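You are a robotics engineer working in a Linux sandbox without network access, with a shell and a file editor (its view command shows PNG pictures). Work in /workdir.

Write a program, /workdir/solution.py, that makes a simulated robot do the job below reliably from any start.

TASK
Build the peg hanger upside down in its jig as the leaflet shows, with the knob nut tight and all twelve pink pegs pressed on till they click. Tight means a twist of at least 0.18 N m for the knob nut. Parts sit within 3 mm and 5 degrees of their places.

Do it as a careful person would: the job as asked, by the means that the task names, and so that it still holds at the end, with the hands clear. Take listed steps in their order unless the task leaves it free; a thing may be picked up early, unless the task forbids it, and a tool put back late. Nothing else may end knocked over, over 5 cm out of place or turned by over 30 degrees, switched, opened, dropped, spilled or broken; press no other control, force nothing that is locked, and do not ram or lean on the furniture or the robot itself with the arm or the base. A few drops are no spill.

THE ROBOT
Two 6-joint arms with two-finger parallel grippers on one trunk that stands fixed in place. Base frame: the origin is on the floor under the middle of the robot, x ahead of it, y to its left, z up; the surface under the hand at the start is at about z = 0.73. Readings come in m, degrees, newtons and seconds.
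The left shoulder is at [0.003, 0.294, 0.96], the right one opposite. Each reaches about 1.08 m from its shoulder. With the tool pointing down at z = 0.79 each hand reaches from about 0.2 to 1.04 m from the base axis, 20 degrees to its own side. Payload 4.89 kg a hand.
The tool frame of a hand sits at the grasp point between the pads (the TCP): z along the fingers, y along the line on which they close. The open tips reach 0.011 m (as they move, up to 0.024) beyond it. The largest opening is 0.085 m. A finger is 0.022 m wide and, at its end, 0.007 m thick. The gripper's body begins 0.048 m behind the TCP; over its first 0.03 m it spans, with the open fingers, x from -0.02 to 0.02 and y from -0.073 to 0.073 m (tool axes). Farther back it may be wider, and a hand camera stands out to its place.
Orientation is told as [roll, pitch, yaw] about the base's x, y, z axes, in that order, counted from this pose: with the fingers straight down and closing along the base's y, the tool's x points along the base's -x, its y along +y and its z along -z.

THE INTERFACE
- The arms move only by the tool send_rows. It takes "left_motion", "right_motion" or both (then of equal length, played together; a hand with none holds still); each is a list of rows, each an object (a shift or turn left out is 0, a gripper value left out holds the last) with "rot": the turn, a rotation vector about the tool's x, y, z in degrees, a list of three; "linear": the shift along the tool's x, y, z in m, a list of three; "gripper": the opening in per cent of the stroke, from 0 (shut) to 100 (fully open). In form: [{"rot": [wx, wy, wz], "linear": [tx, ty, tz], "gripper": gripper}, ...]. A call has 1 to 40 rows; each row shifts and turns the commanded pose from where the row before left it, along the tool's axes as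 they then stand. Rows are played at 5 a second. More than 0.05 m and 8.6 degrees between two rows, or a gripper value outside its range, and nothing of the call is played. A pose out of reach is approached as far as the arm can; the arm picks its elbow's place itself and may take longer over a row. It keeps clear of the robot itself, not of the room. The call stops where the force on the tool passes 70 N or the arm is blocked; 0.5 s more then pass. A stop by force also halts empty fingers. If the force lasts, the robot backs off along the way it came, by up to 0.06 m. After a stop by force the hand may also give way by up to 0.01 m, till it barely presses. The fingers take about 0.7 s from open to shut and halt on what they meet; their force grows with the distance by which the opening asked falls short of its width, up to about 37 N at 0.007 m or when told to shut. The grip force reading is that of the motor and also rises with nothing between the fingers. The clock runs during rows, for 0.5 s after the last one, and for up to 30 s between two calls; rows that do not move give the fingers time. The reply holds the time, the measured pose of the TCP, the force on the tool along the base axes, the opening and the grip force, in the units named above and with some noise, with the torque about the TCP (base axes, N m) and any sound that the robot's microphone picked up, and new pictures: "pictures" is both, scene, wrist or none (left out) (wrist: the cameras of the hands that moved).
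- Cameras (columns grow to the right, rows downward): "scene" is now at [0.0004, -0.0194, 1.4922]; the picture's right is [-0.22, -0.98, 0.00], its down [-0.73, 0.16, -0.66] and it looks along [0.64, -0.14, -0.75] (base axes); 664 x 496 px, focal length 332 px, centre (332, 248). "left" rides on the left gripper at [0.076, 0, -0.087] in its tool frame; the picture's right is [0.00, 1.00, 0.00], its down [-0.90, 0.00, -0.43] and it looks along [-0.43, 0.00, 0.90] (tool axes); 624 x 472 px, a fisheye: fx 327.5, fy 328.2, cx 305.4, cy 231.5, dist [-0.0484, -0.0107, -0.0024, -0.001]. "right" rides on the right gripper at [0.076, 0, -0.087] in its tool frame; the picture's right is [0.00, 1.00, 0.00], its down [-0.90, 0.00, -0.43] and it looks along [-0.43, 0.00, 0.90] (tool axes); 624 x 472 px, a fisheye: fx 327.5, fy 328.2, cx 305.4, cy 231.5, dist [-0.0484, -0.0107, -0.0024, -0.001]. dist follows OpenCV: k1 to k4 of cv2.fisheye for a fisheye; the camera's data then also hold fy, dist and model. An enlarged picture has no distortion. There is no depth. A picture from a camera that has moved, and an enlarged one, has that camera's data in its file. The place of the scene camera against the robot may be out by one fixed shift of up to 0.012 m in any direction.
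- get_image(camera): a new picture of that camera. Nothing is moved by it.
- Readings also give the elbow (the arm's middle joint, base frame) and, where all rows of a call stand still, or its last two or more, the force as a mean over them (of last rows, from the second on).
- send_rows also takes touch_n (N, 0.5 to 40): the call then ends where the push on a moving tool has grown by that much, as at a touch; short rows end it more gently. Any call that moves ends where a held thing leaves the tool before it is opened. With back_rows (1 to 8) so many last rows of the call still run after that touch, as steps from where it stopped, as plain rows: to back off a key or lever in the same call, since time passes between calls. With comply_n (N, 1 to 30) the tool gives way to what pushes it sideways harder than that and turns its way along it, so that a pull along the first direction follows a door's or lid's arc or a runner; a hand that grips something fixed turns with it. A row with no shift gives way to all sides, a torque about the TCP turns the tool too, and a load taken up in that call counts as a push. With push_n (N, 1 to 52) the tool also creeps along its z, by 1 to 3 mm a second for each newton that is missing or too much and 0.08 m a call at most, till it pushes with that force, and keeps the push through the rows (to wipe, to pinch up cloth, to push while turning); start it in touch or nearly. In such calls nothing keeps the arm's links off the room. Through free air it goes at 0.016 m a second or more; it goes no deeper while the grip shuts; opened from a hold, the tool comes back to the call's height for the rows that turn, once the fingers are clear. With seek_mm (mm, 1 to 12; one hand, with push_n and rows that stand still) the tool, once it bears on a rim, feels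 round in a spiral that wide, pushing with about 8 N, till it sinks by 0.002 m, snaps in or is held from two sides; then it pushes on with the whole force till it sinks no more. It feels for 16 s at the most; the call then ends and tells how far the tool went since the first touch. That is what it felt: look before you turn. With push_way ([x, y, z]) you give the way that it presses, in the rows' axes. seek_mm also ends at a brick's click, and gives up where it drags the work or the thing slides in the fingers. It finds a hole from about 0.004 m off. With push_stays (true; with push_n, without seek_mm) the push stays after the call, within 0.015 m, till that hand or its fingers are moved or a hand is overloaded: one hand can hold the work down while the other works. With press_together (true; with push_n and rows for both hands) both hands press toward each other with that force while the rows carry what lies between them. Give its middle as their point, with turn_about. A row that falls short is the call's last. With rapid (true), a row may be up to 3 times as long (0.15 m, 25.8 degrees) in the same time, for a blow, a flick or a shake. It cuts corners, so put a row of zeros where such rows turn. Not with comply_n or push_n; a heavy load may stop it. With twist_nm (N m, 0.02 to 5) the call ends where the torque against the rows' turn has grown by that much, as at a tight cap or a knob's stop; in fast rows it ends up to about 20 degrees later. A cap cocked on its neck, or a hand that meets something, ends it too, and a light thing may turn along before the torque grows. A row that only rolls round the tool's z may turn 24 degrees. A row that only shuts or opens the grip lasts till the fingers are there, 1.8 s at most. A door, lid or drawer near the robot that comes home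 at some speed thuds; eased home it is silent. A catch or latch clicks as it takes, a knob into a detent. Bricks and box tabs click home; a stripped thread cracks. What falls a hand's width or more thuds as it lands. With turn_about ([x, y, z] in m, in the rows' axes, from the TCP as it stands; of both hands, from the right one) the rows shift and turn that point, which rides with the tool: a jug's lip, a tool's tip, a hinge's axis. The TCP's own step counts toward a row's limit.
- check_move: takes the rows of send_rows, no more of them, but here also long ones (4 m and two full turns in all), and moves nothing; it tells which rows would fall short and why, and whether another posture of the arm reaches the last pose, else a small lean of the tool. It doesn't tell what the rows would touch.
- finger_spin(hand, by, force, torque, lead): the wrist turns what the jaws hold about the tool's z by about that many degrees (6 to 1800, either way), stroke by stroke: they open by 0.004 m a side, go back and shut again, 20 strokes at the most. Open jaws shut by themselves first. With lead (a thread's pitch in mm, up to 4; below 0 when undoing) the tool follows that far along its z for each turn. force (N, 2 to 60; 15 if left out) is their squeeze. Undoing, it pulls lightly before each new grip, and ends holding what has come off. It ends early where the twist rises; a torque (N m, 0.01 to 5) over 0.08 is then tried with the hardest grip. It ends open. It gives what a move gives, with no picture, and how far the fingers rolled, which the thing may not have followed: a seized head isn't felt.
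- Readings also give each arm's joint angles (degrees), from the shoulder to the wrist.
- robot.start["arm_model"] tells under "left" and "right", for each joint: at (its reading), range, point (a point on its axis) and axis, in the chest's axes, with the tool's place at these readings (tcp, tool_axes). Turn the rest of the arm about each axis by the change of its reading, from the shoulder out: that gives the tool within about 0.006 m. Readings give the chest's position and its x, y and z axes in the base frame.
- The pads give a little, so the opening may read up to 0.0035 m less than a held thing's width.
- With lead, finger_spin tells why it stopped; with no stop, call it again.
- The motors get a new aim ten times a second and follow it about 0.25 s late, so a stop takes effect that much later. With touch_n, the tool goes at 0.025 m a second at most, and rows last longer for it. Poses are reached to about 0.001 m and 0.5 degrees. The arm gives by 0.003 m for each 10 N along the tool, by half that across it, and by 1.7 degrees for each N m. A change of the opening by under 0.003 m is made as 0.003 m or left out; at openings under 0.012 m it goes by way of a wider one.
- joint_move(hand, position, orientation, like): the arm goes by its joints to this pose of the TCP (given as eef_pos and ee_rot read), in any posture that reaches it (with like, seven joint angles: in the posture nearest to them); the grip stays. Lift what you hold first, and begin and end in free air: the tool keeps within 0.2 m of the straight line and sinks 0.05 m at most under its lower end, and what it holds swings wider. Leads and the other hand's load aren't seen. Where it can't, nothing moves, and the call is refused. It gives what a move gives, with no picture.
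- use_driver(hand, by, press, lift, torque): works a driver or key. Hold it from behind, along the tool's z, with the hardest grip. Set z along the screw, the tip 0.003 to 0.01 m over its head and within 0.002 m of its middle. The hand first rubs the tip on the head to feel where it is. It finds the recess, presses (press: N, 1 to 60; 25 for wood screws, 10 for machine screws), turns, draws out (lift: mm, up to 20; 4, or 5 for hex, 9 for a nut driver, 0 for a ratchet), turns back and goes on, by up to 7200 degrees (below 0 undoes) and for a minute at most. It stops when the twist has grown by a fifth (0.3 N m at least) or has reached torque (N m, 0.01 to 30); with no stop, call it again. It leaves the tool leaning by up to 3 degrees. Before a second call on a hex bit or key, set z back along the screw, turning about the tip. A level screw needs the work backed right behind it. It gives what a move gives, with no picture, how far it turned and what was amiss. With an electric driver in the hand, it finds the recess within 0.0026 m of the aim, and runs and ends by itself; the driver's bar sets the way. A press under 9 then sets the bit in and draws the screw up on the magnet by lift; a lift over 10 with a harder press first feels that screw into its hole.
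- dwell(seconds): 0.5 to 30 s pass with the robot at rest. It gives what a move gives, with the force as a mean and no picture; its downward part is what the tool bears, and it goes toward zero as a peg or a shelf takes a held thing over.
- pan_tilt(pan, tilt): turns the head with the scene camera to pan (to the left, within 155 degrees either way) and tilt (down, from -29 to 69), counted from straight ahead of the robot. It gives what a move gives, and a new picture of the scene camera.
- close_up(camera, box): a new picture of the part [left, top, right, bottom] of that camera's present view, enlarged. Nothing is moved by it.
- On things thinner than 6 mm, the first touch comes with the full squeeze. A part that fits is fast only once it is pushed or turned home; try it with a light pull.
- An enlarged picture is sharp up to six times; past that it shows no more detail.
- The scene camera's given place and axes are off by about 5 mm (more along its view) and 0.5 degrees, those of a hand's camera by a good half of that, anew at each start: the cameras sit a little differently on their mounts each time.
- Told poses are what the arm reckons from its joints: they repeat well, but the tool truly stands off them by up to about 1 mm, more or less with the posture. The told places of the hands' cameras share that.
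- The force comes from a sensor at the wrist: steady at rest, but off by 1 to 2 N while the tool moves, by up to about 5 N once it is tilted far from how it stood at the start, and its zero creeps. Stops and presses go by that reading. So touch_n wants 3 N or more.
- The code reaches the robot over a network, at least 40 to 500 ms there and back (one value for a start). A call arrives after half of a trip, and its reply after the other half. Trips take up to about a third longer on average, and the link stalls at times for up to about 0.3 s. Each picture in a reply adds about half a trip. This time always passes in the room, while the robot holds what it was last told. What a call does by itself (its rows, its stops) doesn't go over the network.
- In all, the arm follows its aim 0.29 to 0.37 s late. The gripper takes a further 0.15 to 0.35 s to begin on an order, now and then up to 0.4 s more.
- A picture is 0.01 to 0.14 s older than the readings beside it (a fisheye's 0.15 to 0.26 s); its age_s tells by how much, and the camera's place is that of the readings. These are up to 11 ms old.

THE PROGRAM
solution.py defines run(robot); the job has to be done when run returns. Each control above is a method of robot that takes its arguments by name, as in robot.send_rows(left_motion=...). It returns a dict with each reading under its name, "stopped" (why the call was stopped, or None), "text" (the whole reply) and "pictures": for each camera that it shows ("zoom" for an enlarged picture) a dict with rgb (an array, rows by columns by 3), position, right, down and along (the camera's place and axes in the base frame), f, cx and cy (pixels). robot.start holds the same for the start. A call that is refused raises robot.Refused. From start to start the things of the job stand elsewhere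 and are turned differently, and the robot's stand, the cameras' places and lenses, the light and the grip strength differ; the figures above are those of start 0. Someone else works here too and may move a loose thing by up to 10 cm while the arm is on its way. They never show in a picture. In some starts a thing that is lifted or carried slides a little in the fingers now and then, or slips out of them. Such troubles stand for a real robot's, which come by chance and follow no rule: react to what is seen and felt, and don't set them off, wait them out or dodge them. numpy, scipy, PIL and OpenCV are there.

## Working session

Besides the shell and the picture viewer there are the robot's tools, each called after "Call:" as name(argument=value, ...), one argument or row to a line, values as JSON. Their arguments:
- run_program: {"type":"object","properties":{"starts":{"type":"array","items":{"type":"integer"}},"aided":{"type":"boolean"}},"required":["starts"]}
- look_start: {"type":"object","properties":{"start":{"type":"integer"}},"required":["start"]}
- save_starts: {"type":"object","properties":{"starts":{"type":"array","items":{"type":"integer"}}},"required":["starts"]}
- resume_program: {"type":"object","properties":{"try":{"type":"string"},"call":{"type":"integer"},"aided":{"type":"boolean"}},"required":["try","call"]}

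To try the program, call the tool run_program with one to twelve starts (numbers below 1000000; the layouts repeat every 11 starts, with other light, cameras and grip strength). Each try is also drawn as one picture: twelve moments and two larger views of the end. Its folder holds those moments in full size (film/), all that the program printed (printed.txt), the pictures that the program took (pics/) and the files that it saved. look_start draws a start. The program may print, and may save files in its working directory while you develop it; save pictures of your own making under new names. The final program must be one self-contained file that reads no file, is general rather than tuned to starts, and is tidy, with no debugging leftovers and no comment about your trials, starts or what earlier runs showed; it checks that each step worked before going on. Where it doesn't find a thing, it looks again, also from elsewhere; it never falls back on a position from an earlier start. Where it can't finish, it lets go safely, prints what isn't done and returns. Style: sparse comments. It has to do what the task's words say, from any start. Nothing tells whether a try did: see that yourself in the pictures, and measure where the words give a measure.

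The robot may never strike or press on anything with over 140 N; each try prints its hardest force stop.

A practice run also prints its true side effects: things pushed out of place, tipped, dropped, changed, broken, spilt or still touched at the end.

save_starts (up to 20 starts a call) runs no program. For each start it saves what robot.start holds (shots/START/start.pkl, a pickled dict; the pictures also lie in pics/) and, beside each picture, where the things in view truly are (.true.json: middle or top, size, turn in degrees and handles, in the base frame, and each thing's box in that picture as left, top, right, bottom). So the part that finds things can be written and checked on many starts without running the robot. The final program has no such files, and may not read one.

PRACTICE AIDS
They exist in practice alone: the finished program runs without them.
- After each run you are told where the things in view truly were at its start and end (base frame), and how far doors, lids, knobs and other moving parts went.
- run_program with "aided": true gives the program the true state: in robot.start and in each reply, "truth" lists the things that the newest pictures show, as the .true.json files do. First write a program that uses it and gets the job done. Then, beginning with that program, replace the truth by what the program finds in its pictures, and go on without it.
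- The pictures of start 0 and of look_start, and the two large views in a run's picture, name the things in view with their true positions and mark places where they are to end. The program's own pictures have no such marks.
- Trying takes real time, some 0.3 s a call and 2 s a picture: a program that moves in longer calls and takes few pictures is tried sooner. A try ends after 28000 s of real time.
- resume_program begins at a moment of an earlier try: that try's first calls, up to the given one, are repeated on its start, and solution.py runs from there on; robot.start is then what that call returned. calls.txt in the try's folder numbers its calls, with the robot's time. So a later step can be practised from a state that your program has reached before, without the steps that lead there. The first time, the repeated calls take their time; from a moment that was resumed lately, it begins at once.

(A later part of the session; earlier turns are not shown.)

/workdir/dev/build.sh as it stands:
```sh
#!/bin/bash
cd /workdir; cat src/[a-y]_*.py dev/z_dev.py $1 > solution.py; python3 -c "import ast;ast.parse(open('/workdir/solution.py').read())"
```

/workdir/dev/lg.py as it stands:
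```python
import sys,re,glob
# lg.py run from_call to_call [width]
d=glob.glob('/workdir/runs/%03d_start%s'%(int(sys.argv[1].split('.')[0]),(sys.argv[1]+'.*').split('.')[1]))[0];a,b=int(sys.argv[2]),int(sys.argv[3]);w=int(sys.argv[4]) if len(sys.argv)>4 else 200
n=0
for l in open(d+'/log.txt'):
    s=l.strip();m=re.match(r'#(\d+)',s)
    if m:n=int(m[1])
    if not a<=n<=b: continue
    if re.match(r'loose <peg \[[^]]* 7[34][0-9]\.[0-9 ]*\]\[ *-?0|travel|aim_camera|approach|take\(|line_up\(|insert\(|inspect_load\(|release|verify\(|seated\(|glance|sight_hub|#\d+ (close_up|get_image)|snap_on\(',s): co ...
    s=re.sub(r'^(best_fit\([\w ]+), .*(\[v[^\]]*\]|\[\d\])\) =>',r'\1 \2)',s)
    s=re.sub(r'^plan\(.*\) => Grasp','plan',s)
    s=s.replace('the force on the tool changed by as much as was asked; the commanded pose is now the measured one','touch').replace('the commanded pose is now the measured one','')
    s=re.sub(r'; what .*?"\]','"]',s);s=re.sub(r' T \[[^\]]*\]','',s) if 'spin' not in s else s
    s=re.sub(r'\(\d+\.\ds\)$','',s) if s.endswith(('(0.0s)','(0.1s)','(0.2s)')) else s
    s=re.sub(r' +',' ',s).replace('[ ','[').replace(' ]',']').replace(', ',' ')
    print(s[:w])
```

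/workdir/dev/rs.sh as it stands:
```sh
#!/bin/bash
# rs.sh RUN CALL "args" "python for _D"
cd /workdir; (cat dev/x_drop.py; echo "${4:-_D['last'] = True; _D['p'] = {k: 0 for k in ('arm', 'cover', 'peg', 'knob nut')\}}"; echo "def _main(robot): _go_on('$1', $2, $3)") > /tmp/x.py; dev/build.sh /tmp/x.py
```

Call:
run_program(
  starts=[4,8,9],
  aided=true,
)

```text
start 4: the program ran to its end; ended at 1159 s after 403 calls; force stops 0; side effects: none; picture: runs/019_start4/film.png
truly, at the start (base frame, m): hanger arm middle [0.563, -0.023, 0.739], turned 0.0 degrees; hanger arm middle [0.463, 0.051, 0.739], turned 5.0 degrees; hanger arm middle [0.452, 0.184, 0.739], turned 1.0 degrees; hanger arm middle [0.727, 0.0, 0.739], turned 1.0 degrees; hanger arm middle [0.64, 0.064, 0.739], turned -5.0 degrees; hanger arm middle [0.609, 0.187, 0.739], turned 8.0 degrees; hub cover middle [0.452, -0.374, 0.738], turned -84.0 degrees; knob nut middle [0.441, -0.516, 0.738], turned -58.0 degrees; hanger peg middle [0.55, -0.393, 0.771], turned -90.0 degrees; hanger peg middle [0.55, -0.439, 0.771], turned -90.0 degrees; hanger peg middle [0.55, -0.485, 0.771], turned -90.0 degrees; hanger peg middle [0.55, -0.531, 0.771], turned -90.0 degrees; hanger peg middle [0.62, -0.393, 0.771], turned -90.0 degrees; hanger peg middle [0.62, -0.439, 0.771], turned -90.0 degrees; hanger peg middle [0.62, -0.485, 0.771], turned -90.0 degrees; hanger peg middle [0.62, -0.531, 0.771], turned -90.0 degrees
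truly, at the end (base frame, m): hanger arm middle [0.497, -0.148, 0.819], turned 151.0 degrees; hanger arm middle [0.497, -0.232, 0.819], turned -149.0 degrees; hanger arm middle [0.57, -0.105, 0.819], turned 91.0 degrees; hanger arm middle [0.57, -0.275, 0.819], turned -89.0 degrees; hanger arm middle [0.644, -0.233, 0.819], turned -29.0 degrees; hanger arm middle [0.644, -0.148, 0.819], turned 30.0 degrees; hub cover middle [0.57, -0.19, 0.83], turned -67.0 degrees; knob nut middle [0.57, -0.19, 0.847], turned -34.0 degrees; hanger peg middle [0.57, -0.102, 0.853], turned -89.0 degrees; hanger peg middle [0.647, -0.146, 0.853], turned -150.0 degrees; hanger peg middle [0.57, -0.052, 0.853], turned -89.0 degrees; hanger peg middle [0.69, -0.259, 0.853], turned -30.0 degrees; hanger peg middle [0.494, -0.146, 0.853], turned -30.0 degrees; hanger peg middle [0.647, -0.234, 0.853], turned -29.0 degrees; hanger peg middle [0.451, -0.121, 0.853], turned -30.0 degrees; hanger peg middle [0.451, -0.259, 0.853], turned -150.0 degrees
[74 216s] Trying again: the arm slipped out of the fingers.
[87 254s] Trying again: the arm was not gripped.
[402 1151s] The hanger is built.
[403 1159s] end, cpu 94

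start 8: the program ran to its end; ended at 890 s after 384 calls; force stops 0; side effects: none; picture: runs/019_start8/film.png
truly, at the start (base frame, m): hanger arm middle [0.381, 0.047, 0.739], turned 11.0 degrees; hanger arm middle [0.386, 0.141, 0.739], turned 6.0 degrees; hanger arm middle [0.466, 0.231, 0.739], turned -2.0 degrees; hanger arm middle [0.653, 0.064, 0.739], turned 19.0 degrees; hanger arm middle [0.599, 0.144, 0.739], turned 12.0 degrees; hanger arm middle [0.631, 0.197, 0.739], turned 2.0 degrees; hub cover middle [0.392, -0.357, 0.738], turned -86.0 degrees; knob nut middle [0.386, -0.491, 0.738], turned -87.0 degrees; hanger peg middle [0.5, -0.343, 0.771], turned -90.0 degrees; hanger peg middle [0.5, -0.389, 0.771], turned -90.0 degrees; hanger peg middle [0.5, -0.435, 0.771], turned -90.0 degrees; hanger peg middle [0.5, -0.481, 0.771], turned -90.0 degrees; hanger peg middle [0.57, -0.343, 0.771], turned -90.0 degrees; hanger peg middle [0.57, -0.389, 0.771], turned -90.0 degrees; hanger peg middle [0.57, -0.435, 0.771], turned -90.0 degrees; hanger peg middle [0.57, -0.481, 0.771], turned -90.0 degrees
truly, at the end (base frame, m): hanger arm middle [0.594, -0.183, 0.819], turned -30.0 degrees; hanger arm middle [0.594, -0.098, 0.819], turned 30.0 degrees; hanger arm middle [0.52, -0.055, 0.819], turned 90.0 degrees; hanger arm middle [0.52, -0.226, 0.819], turned -90.0 degrees; hanger arm middle [0.447, -0.183, 0.819], turned -150.0 degrees; hanger arm middle [0.447, -0.098, 0.819], turned 150.0 degrees; hub cover middle [0.52, -0.14, 0.83], turned -68.0 degrees; knob nut middle [0.52, -0.14, 0.847], turned -86.0 degrees; hanger peg middle [0.52, -0.052, 0.853], turned -89.0 degrees; hanger peg middle [0.597, -0.096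, 0.853], turned 30.0 degrees; hanger peg middle [0.52, -0.002, 0.853], turned -89.0 degrees; hanger peg middle [0.64, -0.209, 0.853], turned -31.0 degrees; hanger peg middle [0.444, -0.096, 0.853], turned -30.0 degrees; hanger peg middle [0.597, -0.184, 0.853], turned -30.0 degrees; hanger peg middle [0.401, -0.071, 0.853], turned -30.0 degrees; hanger peg middle [0.401, -0.209, 0.853], turned 30.0 degrees
[154 324s] Trying again: the knob nut was not gripped.
[383 883s] The hanger is built.
[384 890s] end, cpu 61

start 9: the program ran to its end; ended at 962 s after 365 calls; force stops 0; side effects: none; picture: runs/019_start9/film.png
truly, at the start (base frame, m): hanger arm middle [0.411, 0.06, 0.739], turned -9.0 degrees; hanger arm middle [0.404, 0.135, 0.739], turned 21.0 degrees; hanger arm middle [0.537, 0.234, 0.739], turned 6.0 degrees; hanger arm middle [0.581, 0.065, 0.739], turned 5.0 degrees; hanger arm middle [0.611, 0.117, 0.739], turned 7.0 degrees; hanger arm middle [0.641, 0.169, 0.739], turned -5.0 degrees; hub cover middle [0.412, -0.319, 0.738], turned -92.0 degrees; knob nut middle [0.43, -0.425, 0.738], turned -67.0 degrees; hanger peg middle [0.5, -0.343, 0.771], turned -90.0 degrees; hanger peg middle [0.5, -0.389, 0.771], turned -90.0 degrees; hanger peg middle [0.5, -0.435, 0.771], turned -90.0 degrees; hanger peg middle [0.5, -0.481, 0.771], turned -90.0 degrees; hanger peg middle [0.57, -0.343, 0.771], turned -90.0 degrees; hanger peg middle [0.57, -0.389, 0.771], turned -90.0 degrees; hanger peg middle [0.57, -0.435, 0.771], turned -90.0 degrees; hanger peg middle [0.57, -0.481, 0.771], turned -90.0 degrees
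truly, at the end (base frame, m): hanger arm middle [0.594, -0.182, 0.819], turned -29.0 degrees; hanger arm middle [0.594, -0.097, 0.819], turned 31.0 degrees; hanger arm middle [0.447, -0.098, 0.819], turned 150.0 degrees; hanger arm middle [0.52, -0.055, 0.819], turned 91.0 degrees; hanger arm middle [0.52, -0.225, 0.819], turned -89.0 degrees; hanger arm middle [0.447, -0.182, 0.819], turned -149.0 degrees; hub cover middle [0.52, -0.14, 0.83], turned -60.0 degrees; knob nut middle [0.52, -0.14, 0.847], turned -56.0 degrees; hanger peg middle [0.52, -0.052, 0.853], turned -89.0 degrees; hanger peg middle [0.596, -0.096, 0.853], turned 31.0 degrees; hanger peg middle [0.52, -0.002, 0.853], turned -90.0 degrees; hanger peg middle [0.64, -0.209, 0.853], turned -30.0 degrees; hanger peg middle [0.444, -0.096, 0.853], turned -29.0 degrees; hanger peg middle [0.597, -0.184, 0.853], turned -29.0 degrees; hanger peg middle [0.401, -0.072, 0.853], turned -29.0 degrees; hanger peg middle [0.401, -0.209, 0.853], turned 30.0 degrees
[364 954s] The hanger is built.
[365 962s] end, cpu 56
```

```bash
cd /workdir; python3 dev/lg.py 19.8 148 185 260; echo; python3 dev/lg.py 19.4 68 100 220
```

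```text
#148 r 19 t 315.1 [0.3836 -0.4878 0.8181] [-0.1 -9.9 -55.9] F [0.26 -0.79 -0.06] w 0.0515 0.1
best_fit(knob nut [v149]) [0.8886 [385.6 -490.8 730.][-0. 0.1 -27.3]] 
plan(right <knob nut [385.6 -490.8 730.][-0. 0.1 -27.3]> tool [384. -488.1 755.8][-0.1 -10. -57.3] lean 10 open 0.051500000000000004 aside [0. 0. 22.] -> seat [519.9 -139.8 846.5][0. 0. 30.]) 
seize(Grasp(right <knob nut [385.6 -490.8 730.][-0. 0.1 -27.3]> tool [384. -488.1 755.8][-0.1 -10. -57.3] lean 10 open 0.051500000000000004 aside [0. 0. 22.] -> seat [519.9 -139.8 846.5][0. 0. 30.]))
#150 r 1 t 316.4 [0.3837 -0.4878 0.8082] [-0.1 -10.0 -57.0] F [-0.6 -1.3 -0.3] w 0.0515 0.0
#151 r 8 {'touch_n': 6} t 319.3 [0.384 -0.488 0.7561] [-0.1 -9.9 -57.5] F [-0.2 -0.4 -0.3] w 0.0515 0.1
#152 r 1 t 321.2 [0.384 -0.488 0.7562] [-0.1 -9.9 -57.5] F [0.02 -0.46 -0.24] w 0.0 29.6
#153 r 1 t 322.6 [0.384 -0.488 0.7562] [-0.1 -9.9 -57.5] F [0.0 -0.45 -0.23] w 0.0512 0.1
#154 r 4 t 324.1 [0.3842 -0.488 0.7778] [-0.1 -9.9 -57.5] F [0.2 -0.2 -0.8] w 0.0512 0.0
! seize Setback('the knob nut was not gripped')
! fit_part Setback('the knob nut was not gripped')
PRINT Trying again: the knob nut was not gripped.
recover([<knob nut [519.9 -139.8 846.5][0. 0. 30.]>])
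let_go(right)
survey([384.2 -488. 730.])
#155 r 27 t 330.3 [0.3261 -0.3703 0.9558] [-8.7 14.2 87.4] F [-0.5 -0.42 -0.11] w 0.0512 0.1
#157 r 7 t 332.5 [0.3631 -0.4673 0.99] [0.1 0.2 90.1] F [0.62 -0.96 -0.49] w 0.0512 0.1
#159 r 7 t 334.8 [0.4674 -0.4227 0.9648] [9.8 5.3 92.2] F [-0.09 -0.01 0.19] w 0.0512 0.0
find_lying([v156 v158 v160] knob nut [384.2 -488. 730.])
best_fit(knob nut [v156 v158 v160]) [0.8546 [432. -418.4 732.2][-5. -2.2 155.]] (3.4s)
best_fit(knob nut [v156 v158 v160]) [0.8502 [432.1 -419.4 730.9][0. 0.1 -84.7]] (0.8s)
loose <knob nut [432.1 -419.4 730.9][0. 0.1 -84.7]>
fit_part([<knob nut [519.9 -139.8 846.5][0. 0. 30.]>])
choose([<knob nut [519.9 -139.8 846.5][0. 0. 30.]>])
plan(right <knob nut [432.1 -419.4 730.9][0. 0.1 -84.7]> tool [432.1 -419.5 756.3][0.1 0. -24.7] lean 0 open 0.051500000000000004 aside [0. 0. 22.] -> seat [519.9 -139.8 846.5][0. 0. 60.]) 
choose => Grasp(right <knob nut [432.1 -419.4 730.9][0. 0.1 -84.7]> tool [432.1 -419.5 756.3][0.1 0. -24.7] lean 0 open 0.051500000000000004 aside [0. 0. 22.] -> seat [519.9 -139.8 846.5][0. 0. 60.]) 
#161 r 23 t 344.9 [0.4324 -0.4195 0.8177] [0.0 0.0 -24.8] F [0.4 -0.45 -0.3] w 0.0512 0.1
best_fit(knob nut [v162]) [0.8514 [432.1 -418.9 731.][-0. 0.1 -86.1]] 
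plan(right <knob nut [432.1 -418.9 731.][-0. 0.1 -86.1]> tool [432. -419. 756.4][0.1 0. -26.1] lean 0 open 0.051500000000000004 aside [0. 0. 22.] -> seat [519.9 -139.8 846.5][0. 0. -60.]) 
seize(Grasp(right <knob nut [432.1 -418.9 731.][-0. 0.1 -86.1]> tool [432. -419. 756.4][0.1 0. -26.1] lean 0 open 0.051500000000000004 aside [0. 0. 22.] -> seat [519.9 -139.8 846.5][0. 0. -60.]))
#163 r 1 t 346.1 [0.4318 -0.4195 0.8085] [0.0 0.1 -26.1] F [-0.6 -0.3 -0.9] w 0.0512 0.1
#164 r 8 {'touch_n': 6} t 349.0 [0.4323 -0.4194 0.7561] [0.0 0.1 -26.2] F [0.2 -0.4 -0.5] w 0.0512 0.0
#165 r 1 t 350.5 [0.4323 -0.4194 0.7563] [0.0 0.1 -26.2] F [0.01 -0.32 -0.11] w 0.0336 36.9
#166 r 3 t 351.8 [0.4319 -0.4193 0.7786] [0.0 0.1 -26.2] F [-0.6 -0.7 -0.5] w 0.0336 36.5
#167 r 14 t 355.3 [0.5201 -0.1398 0.8928] [0.0 0.2 -0.2] F [0.18 -0.4 -0.45] w 0.0336 36.9
best_fit(knob nut [v168]) [0.9167 [519.8 -139.8 865.9][-1.8 1. -60.3]] (0.3s)
load <knob nut [0.3 0. 26.9][178.4 -0.9 -119.9]> moved [0.1 0.1 -1.6][-1.6 0.9 -0.1] TRUE err [0. 0.2 -0.1] tilt 0/2.1
line_up => [519.3 -139.8 873.3][180. 1.9 -179.9] (0.4s)
#169 r 2 t 356.8 [0.5196 -0.1399 0.8862] [0.0 -2.0 0.1] F [0.2 -1.0 -0.5] w 0.0336 36.9
#170 r 9 {'touch_n': 5} t 358.9 [0.5194 -0.1401 0.8767] [0.0 -2.0 0.1] F [0.6 -0.4 -0.8] w 0.0336 36.3 STOP ["stopped in row 7 (right hand): the force on the tool changed by as much as was asked; the commanded pose now lies on the row's line as far along as th
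#171 r 12 {'push_n': 8 'push_way': [0.03 -0.0 1.0] 'seek_mm': 3} t 364.2 [0.5184 -0.1389 0.8732] [-0.5 -2.3 0.4] F [-0.8 -0.77 6.8] w 0.0336 37.1 STOP ['the right tool went since the first touch: [-0.0009 0.0011 0.0004]' 'stopped in row 12 (right hand): it san
#172 r 1 t 365.3 [0.5183 -0.139 0.8731] [-0.4 -2.3 0.4] F [0.3 -0.04 -0.25] w 0.0432 0.0
#173 r 5 t 367.0 [0.5179 -0.1392 0.9239] [-0.4 -2.3 0.4] F [-0.06 -0.9 -0.73] w 0.0432 0.1
examine(right <knob nut [519.9 -139.8 846.5][0. 0. 30.]>)
best_fit(knob nut [v174]) [0.8673 [518.9 -139.6 847.1][0.3 -0.2 60.3]] 
examine => [518.9 -139.6 847.1][0.3 -0.2 60.3] 
off [-0.7 0.6 0.6][0.3 -0.2 30.2] TRUE err [-1. 0.4 1.1] tilt 0/0.4
audit([<knob nut [518.9 -139.6 846.5][0. 0. 60.3]>])
#175 r 9 t 369.7 [0.5663 -0.139 1.0495] [-0.2 -0.4 0.5] F [-0.11 -0.83 -0.07] w 0.0432 0.1
examine(right <knob nut [518.9 -139.6 846.5][0. 0. 60.3]>)
best_fit(knob nut [v176]) [0.9164 [520. -139.1 848.8][-1.1 -0.8 59.8]] 
examine => [520. -139.1 848.8][-1.1 -0.8 59.8] 
off [0.5 0.5 2.4][-1.1 -0.8 29.8] TRUE err [-0.2 0.9 2.8] tilt 0/1.4
tighten(<knob nut [520. -139.1 846.5][0. 0. 59.8]>)
let_go(right)
#177 r 9 t 372.8 [0.5197 -0.1399 0.9054] [-0.1 0.1 -0.1] F [0.25 -0.22 -0.88] w 0.0504 0.0
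#178 r 4 t 374.3 [0.5194 -0.1399 0.8731] [-0.1 0.1 -0.1] F [0.0 -0.8 0.0] w 0.0504 0.0
#179 r finger_spin {'hand': 'right' 'by': 1440 'lead': 1.25 'torque': 0.24} t 441.4 [0.5197 -0.1398 0.8708] [0.7 -0.4 -130.2] F [-0.23 -0.19 -0.17] T [0.02 0.0 0.01] w 0.0504 0.0 ['fingers rolled: 1030.0' 'strokes: 7'] {'fingers rolled': 1030.0}
#180 r 16 t 445.2 [0.5193 -0.1391 0.8693] [0.1 0.0 0.0] F [-0.3 -0.6 -0.5] w 0.0504 0.1
#181 r finger_spin {'hand': 'right' 'by': 1440 'lead': 1.25 'torque': 0.24} t 511.1 [0.5197 -0.1397 0.8672] [0.6 -0.6 -129.6] F [-0.33 -0.77 -0.36] T [0.11 -0.03 0.02] w 0.0488 0.1 ['fingers rolled: 1030.0' 'strokes: 7'] {'fingers rolled': 1030.0}
#182 r 16 t 514.9 [0.5196 -0.1394 0.8666] [0.1 0.1 0.1] F [0.1 -0.2 -1.5] w 0.0488 0.1
#183 r finger_spin {'hand': 'right' 'by': 1440 'lead': 1.25 'torque': 0.24} t 531.0 [0.5197 -0.1396 0.8669] [0.0 0.2 -123.9] F [-0.29 -0.65 -1.02] T [0.07 -0.02 0.02] w 0.0496 0.0 STOP ['fingers rolled: 82.0' 'strokes: 3' 'stopped: the twist at the wrist rose 
nip_up(right [519.9 -139.8 865.9][180. 0. 180.])
#184 r 17 t 535.1 [0.5201 -0.1394 0.8674] [0.1 0.1 0.0] F [-0.44 -0.7 -0.12] w 0.0496 0.0
#185 r 1 t 537.2 [0.5202 -0.1396 0.8675] [0.1 0.1 0.0] F [-0.92 -0.94 1.39] w 0.0328 36.5

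#68 l 14 t 205.2 [0.4631 0.052 0.8192] [0.0 -0.2 5.0] F [0.03 0.03 -0.11] w 0.0335 0.1
best_fit(arm [v69]) [0.9251 [462.3 51.3 730.][-0.1 0.2 5.1]] 
plan(left <arm [462.3 51.3 730.][-0.1 0.2 5.1]> tool [462.3 51.4 755.5][-0.1 0. 5.1] lean 0 open 0.034 aside [0. 0. 22.] -> seat [643.1 -147.2 809.7][0. 0. 30.]) 
seize(Grasp(left <arm [462.3 51.3 730.][-0.1 0.2 5.1]> tool [462.3 51.4 755.5][-0.1 0. 5.1] lean 0 open 0.034 aside [0. 0. 22.] -> seat [643.1 -147.2 809.7][0. 0. 30.]))
#70 l 1 t 207.5 [0.4631 0.0509 0.8081] [0.0 -0.2 5.0] F [0.0 0.1 0.4] w 0.0335 0.1
#71 l 8 {'touch_n': 6} t 210.9 [0.4629 0.0511 0.7552] [0.0 -0.2 5.0] F [0.1 0.1 0.1] w 0.0335 0.1
#72 l 1 t 212.6 [0.4629 0.0511 0.7554] [0.0 -0.2 5.0] F [-0.17 0.05 0.44] w 0.0161 41.1
#73 l 3 t 214.4 [0.4631 0.051 0.7773] [0.0 -0.2 5.0] F [0.0 0.2 -0.3] w 0.0161 41.0
#74 l 13 t 216.5 [0.4897 0.0216 0.8615] [0.1 0.2 9.0] F [-0.5 0.0 0.0] w 0.0 32.8 STOP ['stopped in row 5 (left hand): the held thing left the tool; ']
! travel Setback('the arm slipped out of the fingers')
! line_up Setback('the arm slipped out of the fingers')
! insert Setback('the arm slipped out of the fingers')
! fit_part Setback('the arm slipped out of the fingers')
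PRINT Trying again: the arm slipped out of the fingers.
recover([6])
let_go(left)
#75 l 1 t 218.2 [0.4897 0.0216 0.8615] [0.0 0.2 9.0] F [-0.6 0.17 0.31] w 0.0099 0.1
survey([489.3 22. 729.7])
#76 l 20 t 223.5 [0.5697 -0.0487 0.9684] [-10.1 5.2 -92.2] F [-0.37 -0.69 0.2] w 0.0099 0.0
#78 l 8 t 227.3 [0.4518 0.0336 0.9741] [0.4 0.2 -89.9] F [-0.52 0.42 0.18] w 0.0099 0.1
#80 l 8 t 230.8 [0.4275 -0.1018 0.9578] [8.8 13.8 -87.4] F [0.29 0.25 0.56] w 0.0099 0.0
find_lying([v77 v79 v81] arm [489.3 22. 729.7])
best_fit(arm [v77 v79 v81]) [0.8795 [461.6 52.1 730.5][-0.1 0.1 4.9]] (1.9s)
best_fit(arm [v77 v79 v81]) [0.8795 [461.6 52.1 730.4][-0. 0. 4.9]] (0.4s)
best_fit(arm [v77 v79 v81]) [0.8845 [450.9 185.4 729.5][1.9 0.5 1.]] (3.9s)
best_fit(arm [v77 v79 v81]) [0.8894 [450.9 185. 729.6][-0. 0. 0.9]] (0.9s)
loose <cover [451.8 -374.8 731.1][0.5 -0.1 71.3]>
loose <knob nut [440.7 -516. 729.9][-0. 0.2 1.]>
loose <arm [561.8 -22.3 730.4][0.1 -0.2 0.5]>
loose <arm [451.4 184.6 730.8][0.2 -0.2 0.9]>
loose <arm [608.3 187.1 730.3][0.1 -0. 7.5]>
loose <arm [461.6 52.1 730.4][-0. 0. 4.9]>
fit_part([4])
choose([4])
plan(left <arm [461.6 52.1 730.4][-0. 0. 4.9]> tool [461.6 52.1 756.1][-0. 0. 4.9] lean 0 open 0.034 aside [0. 0. 22.] -> seat [495.8 -232.2 809.7][0. 0. -150.]) 
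choose => Grasp(left <arm [461.6 52.1 730.4][-0. 0. 4.9]> tool [461.6 52.1 756.1][-0. 0. 4.9] lean 0 open 0.034 aside [0. 0. 22.] -> seat [495.8 -232.2 809.7][0. 0. -150.]) 
#82 l 21 t 244.9 [0.4617 0.0515 0.818] [0.2 -0.1 4.8] F [0.03 -0.11 0.09] w 0.0341 0.0
best_fit(arm [v83]) [0.9353 [462.1 51.9 729.7][-0. 0.2 4.9]] 
plan(left <arm [462.1 51.9 729.7][-0. 0.2 4.9]> tool [462.1 51.9 755.2][-0. 0. 4.9] lean 0 open 0.034 aside [0. 0. 22.] -> seat [643.1 -147.2 809.7][0. 0. 30.]) 
seize(Grasp(left <arm [462.1 51.9 729.7][-0. 0.2 4.9]> tool [462.1 51.9 755.2][-0. 0. 4.9] lean 0 open 0.034 aside [0. 0. 22.] -> seat [643.1 -147.2 809.7][0. 0. 30.]))
#84 l 1 t 247.2 [0.4626 0.0512 0.8073] [0.2 -0.1 4.8] F [0.0 0.7 0.3] w 0.0341 0.1
#85 l 8 {'touch_n': 6} t 250.6 [0.4626 0.051 0.765] [-0.1 0.1 5.1] F [-0.6 0.3 1.0] w 0.0341 0.1 STOP ["stopped in row 8 (left hand): the force on the tool changed by as much as was asked; the commanded pose now lies on 
#86 l 1 t 252.0 [0.4629 0.052 0.7651] [-0.1 0.1 5.1] F [-0.63 0.18 0.59] w 0.0341 0.1
#87 l 3 t 253.7 [0.4627 0.0517 0.7771] [0.0 0.1 5.1] F [0.1 0.0 -0.4] w 0.0341 0.1
! seize Setback('the arm was not gripped')
! fit_part Setback('the arm was not gripped')
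PRINT Trying again: the arm was not gripped.
recover([6])
let_go(left)
survey([462.3 52.1 729.7])
#88 l 21 t 259.2 [0.5415 -0.0148 0.9691] [-9.3 4.8 -92.1] F [-0.25 -0.5 0.3] w 0.0341 0.0
#90 l 8 t 262.9 [0.4202 0.0615 0.9746] [0.5 -0.6 -90.2] F [-0.59 0.48 0.26] w 0.0341 0.0
#92 l 8 t 266.4 [0.4029 -0.0745 0.9577] [8.4 14.3 -87.7] F [0.71 0.29 0.85] w 0.0341 0.0
find_lying([v89 v91 v93] arm [462.3 52.1 729.7])
best_fit(arm [v89 v91 v93]) [0.8883 [523. 45.5 730.8][2.8 0.4 4.3]] (2.2s)
best_fit(arm [v89 v91 v93]) [0.8875 [523. 45.1 730.7][0.3 0.1 4.3]] (0.5s)
best_fit(arm [v89 v91 v93]) [0.8907 [451.2 179.4 736.8][-104.6 -0.9 0.6]] (5.3s)
best_fit(arm [v89 v91 v93]) [0.8728 [451.1 184.7 730.7][0.1 -0. 1.2]] (1.1s)
loose <cover [451.8 -374.8 731.1][0.5 -0.1 71.3]>
loose <knob nut [440.7 -516. 729.9][-0. 0.2 1.]>
loose <arm [561.8 -22.3 730.4][0.1 -0.2 0.5]>
loose <arm [451.4 184.6 730.8][0.2 -0.2 0.9]>
loose <arm [608.3 187.1 730.3][0.1 -0. 7.5]>
loose <arm [523. 45.1 730.7][0.3 0.1 4.3]>
fit_part([4])
choose([4])
plan(left <arm [523. 45.1 730.7][0.3 0.1 4.3]> tool [523.1 45. 756.3][0.3 0. 4.3] lean 0 open 0.034 aside [0. 0. 22.] -> seat [495.8 -232.2 809.7][0. 0. -150.]) 
choose => Grasp(left <arm [523. 45.1 730.7][0.3 0.1 4.3]> tool [523.1 45. 756.3][0.3 0. 4.3] lean 0 open 0.034 aside [0. 0. 22.] -> seat [495.8 -232.2 809.7][0. 0. -150.]) 
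#94 l 21 t 282.1 [0.5236 0.0445 0.8185] [0.2 -0.1 4.3] F [0.2 -0.28 -0.22] w 0.0341 0.1
best_fit(arm [v95]) [0.9282 [523.6 45.1 730.1][0.3 0.3 4.3]] 
plan(left <arm [523.6 45.1 730.1][0.3 0.3 4.3]> tool [523.6 44.9 755.5][0.3 0. 4.3] lean 0 open 0.034 aside [0. 0. 22.] -> seat [495.8 -232.2 809.7][0. 0. -150.]) 
seize(Grasp(left <arm [523.6 45.1 730.1][0.3 0.3 4.3]> tool [523.6 44.9 755.5][0.3 0. 4.3] lean 0 open 0.034 aside [0. 0. 22.] -> seat [495.8 -232.2 809.7][0. 0. -150.]))
#96 l 1 t 284.4 [0.5236 0.0444 0.8083] [0.2 0.0 4.3] F [-0.2 0.4 0.1] w 0.0341 0.0
#97 l 8 {'touch_n': 6} t 287.9 [0.5239 0.0448 0.7559] [0.2 0.0 4.3] F [0.0 0.4 0.4] w 0.0341 0.1
#98 l 1 t 289.9 [0.5238 0.0448 0.7559] [0.2 0.0 4.3] F [-0.22 0.24 0.35] w 0.0161 40.6
#99 l 3 t 291.7 [0.5241 0.0448 0.7782] [0.2 0.0 4.3] F [-0.2 0.3 -0.3] w 0.0161 40.4
#100 l 25 t 297.9 [0.4963 -0.2318 0.8624] [0.2 0.0 -149.8] F [-0.19 0.0 -0.02] w 0.0161 40.7
```

View /workdir/runs/019_start4/film.png

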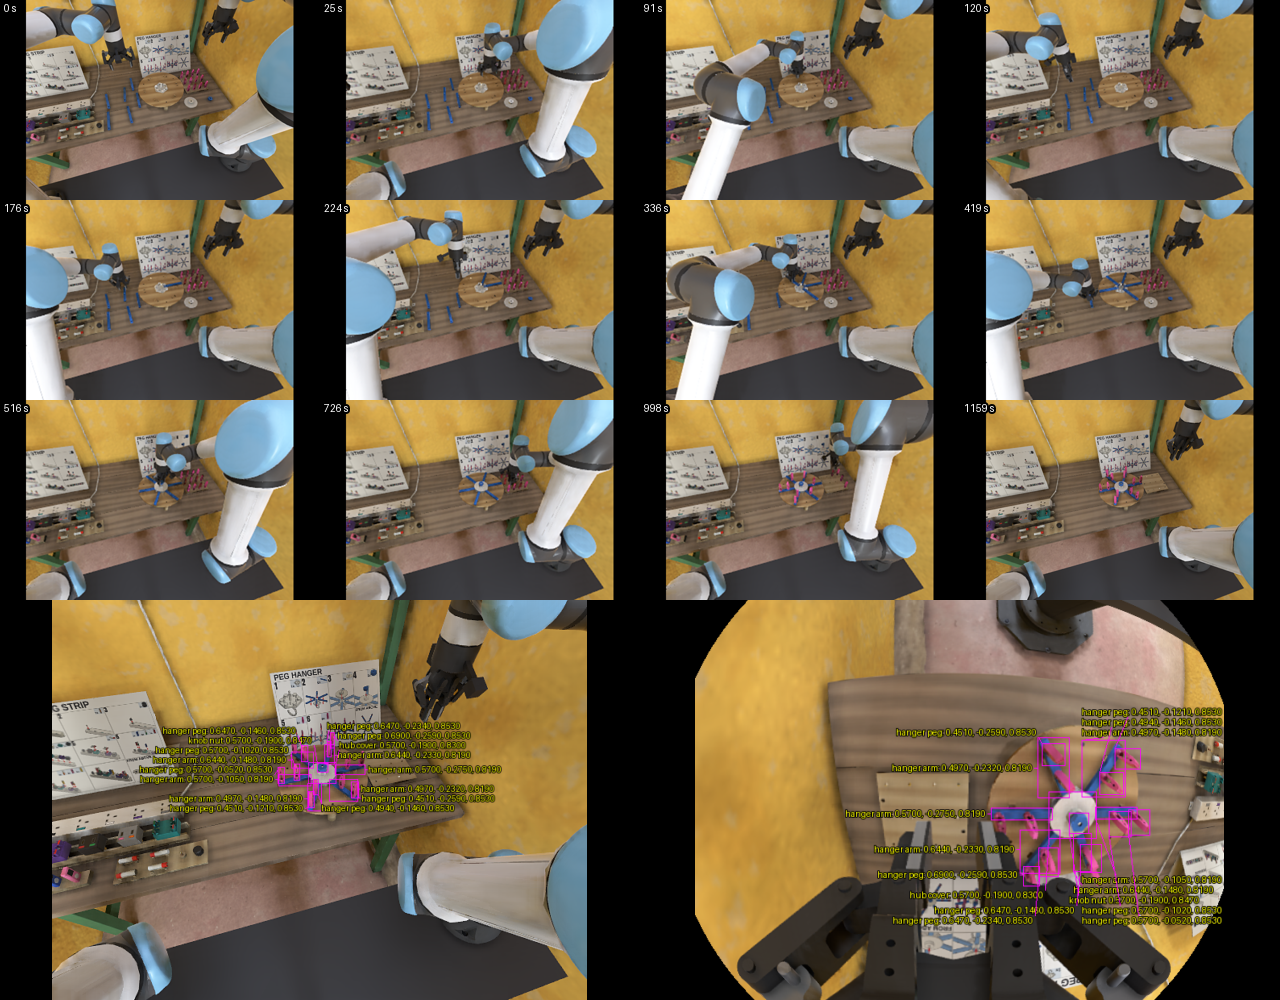

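```bash
cd /workdir; ls runs | tail -4; for s in 4 8 9; do echo $s: $(ls runs/019_start$s/job*.pkl | sed 's/.*job//;s/.pkl//' | tr '\n' ' '); done; python3 dev/lg.py 19.9 165 200 200 | grep -v best_fit | head -50; nproc
```

```text
018_start11
019_start4
019_start8
019_start9
4: 041 054 067 074 081 087 093 106 119 132 144 157 164 179 181 195 199 212 226 240 254 268 282 296 303 317 331 345 359 373 387
8: 041 054 067 081 095 109 123 130 145 147 154 160 174 176 191 205 219 233 247 261 275 284 298 312 326 340 354 368
9: 041 054 067 080 093 106 119 126 140 142 155 159 174 188 202 216 230 244 258 265 279 293 307 321 335 349
#165 r 16 t 519.6 [0.5189 -0.1398 0.8669] [0.0 -0.2 0.0] F [0.2 0.1 -0.3] w 0.0488 0.1
#166 r finger_spin {'hand': 'right' 'by': 1440 'lead': 1.25 'torque': 0.24} t 535.8 [0.5194 -0.1403 0.8668] [0.0 0.2 -124.9] F [0.38 0.0 -0.1] T [0.02 0.09 0.0] w 0.0483 0.0 STOP ['fingers rolled: 79.
nip_up(right [520. -140.1 865.3][180. 0. 180.])
#167 r 18 t 540.5 [0.5201 -0.14 0.8672] [0.2 0.2 -0.1] F [0.56 -0.3 -0.52] w 0.0483 0.0
#168 r 1 t 542.8 [0.5202 -0.1401 0.8669] [0.2 0.2 -0.1] F [0.59 -0.32 -0.45] w 0.0331 40.4
#169 r 4 t 544.6 [0.5203 -0.1401 0.8668] [-0.1 -0.1 -3.9] F [0.43 -0.77 2.2] w 0.0329 40.0
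#170 r 4 t 546.4 [0.52 -0.1401 0.8668] [-0.1 -0.2 -7.7] F [2.96 -1.02 0.69] w 0.0324 40.8
#171 r 4 t 548.2 [0.52 -0.1401 0.8668] [-0.1 -0.2 -11.5] F [1.07 -0.29 0.29] w 0.0324 41.1
#172 r 1 t 549.8 [0.52 -0.1401 0.8668] [-0.1 -0.2 -12.1] F [0.63 -0.09 0.06] w 0.0504 0.1
#173 r 4 t 551.6 [0.5196 -0.1402 0.9163] [-0.1 -0.2 -12.1] F [0.5 -0.12 -0.17] w 0.0504 0.1
nip_up => True 
examine(right <knob nut [520.3 -139.8 845.9][0. 0. 29.6]>)
examine => [518.8 -140. 839.6][0.9 1. 63.2] 
off [-1. 0.6 1.2][0.9 1. 33.1] TRUE err [-1. 0. 0.6] tilt 0/1.4
fill([6])
fit_part([6])
choose([6])
plan(right <peg [500.3 -343.4 740.][-0. 0. -91.5]> tool [500.3 -343.4 782.5][-0. 0. -91.5] lean 0 open 0.030000000000000002 aside [0. 0. 22.] -> seat [520.1 -52. 821.4][0. 0. -90.1]) (0.4s)
choose => Grasp(right <peg [500.3 -343.4 740.][-0. 0. -91.5]> tool [500.3 -343.4 782.5][-0. 0. -91.5] lean 0 open 0.030000000000000002 aside [0. 0. 22.] -> seat [520.1 -52. 821.4][0. 0. -90.1]) (0.4s)
#175 r 15 t 557.1 [0.5 -0.3435 0.845] [0.0 0.1 -91.4] F [0.94 -0.53 -0.24] w 0.0304 0.1
plan(right <peg [499.8 -342.8 739.9][0. -0. -89.9]> tool [499.8 -342.8 782.4][0. 0. -89.9] lean 0 open 0.030000000000000002 aside [0. 0. 22.] -> seat [520.1 -52. 821.4][0. 0. -90.1]) 
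seize(Grasp(right <peg [499.8 -342.8 739.9][0. -0. -89.9]> tool [499.8 -342.8 782.4][0. 0. -89.9] lean 0 open 0.030000000000000002 aside [0. 0. 22.] -> seat [520.1 -52. 821.4][0. 0. -90.1]))
#177 r 1 t 559.0 [0.4998 -0.3427 0.8348] [0.0 0.1 -90.0] F [1.0 0.0 -0.1] w 0.0304 0.1
#178 r 8 {'touch_n': 6} t 562.3 [0.4998 -0.3427 0.7827] [0.0 0.1 -90.0] F [0.4 -0.8 0.7] w 0.0304 0.2
#179 r 1 t 564.1 [0.4998 -0.3427 0.7828] [0.0 0.1 -90.0] F [0.47 -0.68 0.75] w 0.012 40.5
#180 r 3 t 565.8 [0.4998 -0.3427 0.8043] [0.0 0.1 -90.0] F [0.4 -0.5 -1.4] w 0.012 40.7
#181 r 14 t 569.7 [0.52 -0.0515 0.8864] [0.0 0.1 -90.0] F [0.23 0.22 -0.36] w 0.012 40.7
load <peg [-0.2 0. 43.2][180. 0.7 180.]> moved [0. 0. -0.3][-0. -0.5 0.] TRUE err [0. 0.7 -0.8] tilt 0/0.6
line_up => [520.6 -52.2 864.5][180. -0.7 90.1] (0.4s)
#183 r 2 t 571.9 [0.5209 -0.0518 0.8786] [0.1 0.6 -90.0] F [0.2 -0.4 -0.1] w 0.012 41.3
#184 r 10 {'touch_n': 5} t 574.3 [0.5212 -0.0515 0.8696] [0.1 0.6 -90.0] F [0.5 -0.2 0.8] w 0.012 40.6 STOP ["stopped in row 8 (right hand): the force on the tool changed by as much as was asked; the 
#185 r 12 {'push_n': 32 'push_way': [-0.01 -0.0 1.0]} t 577.7 [0.5207 -0.0515 0.8644] [0.2 0.3 -90.0] F [-5.41 -3.63 25.94] w 0.012 40.7 ['heard: snap'] {'heard': 'snap'}
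snap_on => True 
#186 r 1 t 580.2 [0.5206 -0.0515 0.8645] [0.2 0.3 -90.0] F [-0.21 -0.41 -0.31] w 0.0216 0.0
#187 r 6 t 582.4 [0.5213 -0.0523 0.9143] [-0.1 0.5 -89.9] F [0.05 -0.81 -0.55] w 0.0216 0.0
examine(right <peg [519.8 -52.1 821.4][0. 0. 90.1]>)
examine => [520.6 -51.6 821.5][0.2 -0.1 90.4] (0.4s)
off [0.3 -0.6 0.1][0.2 -0.1 0.5] TRUE err [-0.2 0.3 -0.5] tilt 0/0.3
fit_part([5])
choose([5])
plan(right <peg [570.7 -343.5 739.][-0. -0. 87.2]> tool [570.6 -343.5 781.5][0. 0. -92.8] lean 0 open 0.030000000000000002 aside [0. 0. 22.] -> seat [443.9 -95.6 821.4][0. 0. 150.1]) 
choose => Grasp(right <peg [570.7 -343.5 739.][-0. -0. 87.2]> tool [570.6 -343.5 781.5][0. 0. -92.8] lean 0 open 0.030000000000000002 aside [0. 0. 22.] -> seat [443.9 -95.6 821.4][0. 0. 150.1]) 
#189 r 14 t 587.3 [0.5707 -0.3436 0.843] [0.0 0.2 -92.8] F [0.52 -0.01 0.05] w 0.0297 0.0
plan(right <peg [569.9 -343.2 739.][-0. 0. 89.7]> tool [569.9 -343.2 781.5][0. 0. -90.3] lean 0 open 0.030000000000000002 aside [0. 0. 22.] -> seat [443.9 -95.6 821.4][0. 0. 150.1]) 
seize(Grasp(right <peg [569.9 -343.2 739.][-0. 0. 89.7]> tool [569.9 -343.2 781.5][0. 0. -90.3] lean 0 open 0.030000000000000002 aside [0. 0. 22.] -> seat [443.9 -95.6 821.4][0. 0. 150.1]))
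#191 r 1 t 589.2 [0.569 -0.3432 0.833] [0.0 0.2 -90.6] F [0.4 -0.3 -0.1] w 0.0297 0.0
#192 r 7 {'touch_n': 6} t 592.4 [0.5698 -0.3432 0.782] [0.0 0.2 -90.7] F [0.1 0.1 -0.1] w 0.0297 0.1
#193 r 1 t 594.1 [0.5698 -0.3432 0.782] [0.0 0.2 -90.2] F [-0.14 0.23 0.02] w 0.012 40.1
#194 r 3 t 595.7 [0.57 -0.3432 0.8035] [0.0 0.2 -90.2] F [-0.1 -0.6 -1.2] w 0.012 40.7
#195 r 14 t 599.5 [0.4441 -0.0952 0.8853] [0.2 0.2 -30.2] F [0.26 0.69 -0.65] w 0.012 40.6
2
```

```bash
cd /workdir && grep -h -A12 "nip_up(" runs/019_start*/log.txt | grep -o "T \[[^]]*\]" | tr '\n' ' '; dev/rs.sh 019_start9 174 "False, 3" "_D.update(last=False, most=12, seed=1, p={'arm':0,'cover':0,'knob nut':0,'peg':0.8})"
```

```text
T [0.04, 0.01, 0.01] T [0.02, -0.01, 0.02] T [0.07, -0.01, 0.35] T [0.07, 0.02, 0.0] T [0.03, -0.01, -0.02] T [0.09, -0.05, 0.02] T [0.08, -0.05, 0.02] T [0.11, 0.0, 0.16] T [0.14, 0.01, 0.26] T [-0.02, 0.07, 0.33] T [0.07, 0.03, 0.01] T [0.06, 0.03, 0.01] T [0.06, 0.11, 0.0] T [0.03, 0.08, -0.01] T [0.14, 0.08, 0.01] T [0.11, 0.04, 0.29] T [0.0, 0.08, 0.36] T [0.0, 0.08, 0.01] T [0.03, 0.12, -0.01] 
```

Call:
resume_program(
  try="019_start9",
  call=174,
  aided=true,
)

```text
start 9: the program ran to its end; ended at 1383 s after 339 calls; force stops 0; side effects: none; picture: runs/020_start9/film.png
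truly, at the start (base frame, m): hanger arm middle [0.411, 0.06, 0.739], turned -9.0 degrees; hanger arm middle [0.404, 0.135, 0.739], turned 21.0 degrees; hanger arm middle [0.537, 0.234, 0.739], turned 6.0 degrees; hanger arm middle [0.581, 0.065, 0.739], turned 5.0 degrees; hanger arm middle [0.611, 0.117, 0.739], turned 7.0 degrees; hanger arm middle [0.641, 0.169, 0.739], turned -5.0 degrees; hub cover middle [0.412, -0.319, 0.738], turned -92.0 degrees; knob nut middle [0.43, -0.425, 0.738], turned -67.0 degrees; hanger peg middle [0.5, -0.343, 0.771], turned -90.0 degrees; hanger peg middle [0.5, -0.389, 0.771], turned -90.0 degrees; hanger peg middle [0.5, -0.435, 0.771], turned -90.0 degrees; hanger peg middle [0.5, -0.481, 0.771], turned -90.0 degrees; hanger peg middle [0.57, -0.343, 0.771], turned -90.0 degrees; hanger peg middle [0.57, -0.389, 0.771], turned -90.0 degrees; hanger peg middle [0.57, -0.435, 0.771], turned -90.0 degrees; hanger peg middle [0.57, -0.481, 0.771], turned -90.0 degrees
truly, at the end (base frame, m): hanger arm middle [0.594, -0.182, 0.819], turned -29.0 degrees; hanger arm middle [0.594, -0.098, 0.819], turned 30.0 degrees; hanger arm middle [0.447, -0.098, 0.819], turned 151.0 degrees; hanger arm middle [0.52, -0.055, 0.819], turned 91.0 degrees; hanger arm middle [0.52, -0.225, 0.819], turned -89.0 degrees; hanger arm middle [0.447, -0.182, 0.819], turned -150.0 degrees; hub cover middle [0.521, -0.14, 0.83], turned -60.0 degrees; knob nut middle [0.52, -0.14, 0.847], turned -56.0 degrees; hanger peg middle [0.445, 0.012, 0.761], turned 68.0 degrees; hanger peg middle [0.52, -0.228, 0.853], turned 90.0 degrees; hanger peg middle [0.596, -0.184, 0.853], turned -29.0 degrees; hanger peg middle [0.5, -0.481, 0.771], turned -90.0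 degrees; hanger peg middle [0.52, -0.052, 0.853], turned -90.0 degrees; hanger peg middle [0.596, -0.096, 0.853], turned 31.0 degrees; hanger peg middle [0.57, -0.435, 0.771], turned -90.0 degrees; hanger peg middle [0.57, -0.481, 0.771], turned -90.0 degrees
[182 570s] Trying again: INJECTED drop of peg at [ 502. -307.  911.].
[243 720s] Trying again: INJECTED drop of peg at [ 507. -370.  885.].
[281 809s] Trying again: no way was found to take the peg.
[347 970s] Trying again: INJECTED drop of peg at [ 639. -389.  886.].
[437 1201s] Trying again: INJECTED drop of peg at [ 583. -220.  886.].
[484 1322s] Trying again: INJECTED drop of peg at [451. -11. 923.].
[513 1382s] end, cpu 85
```

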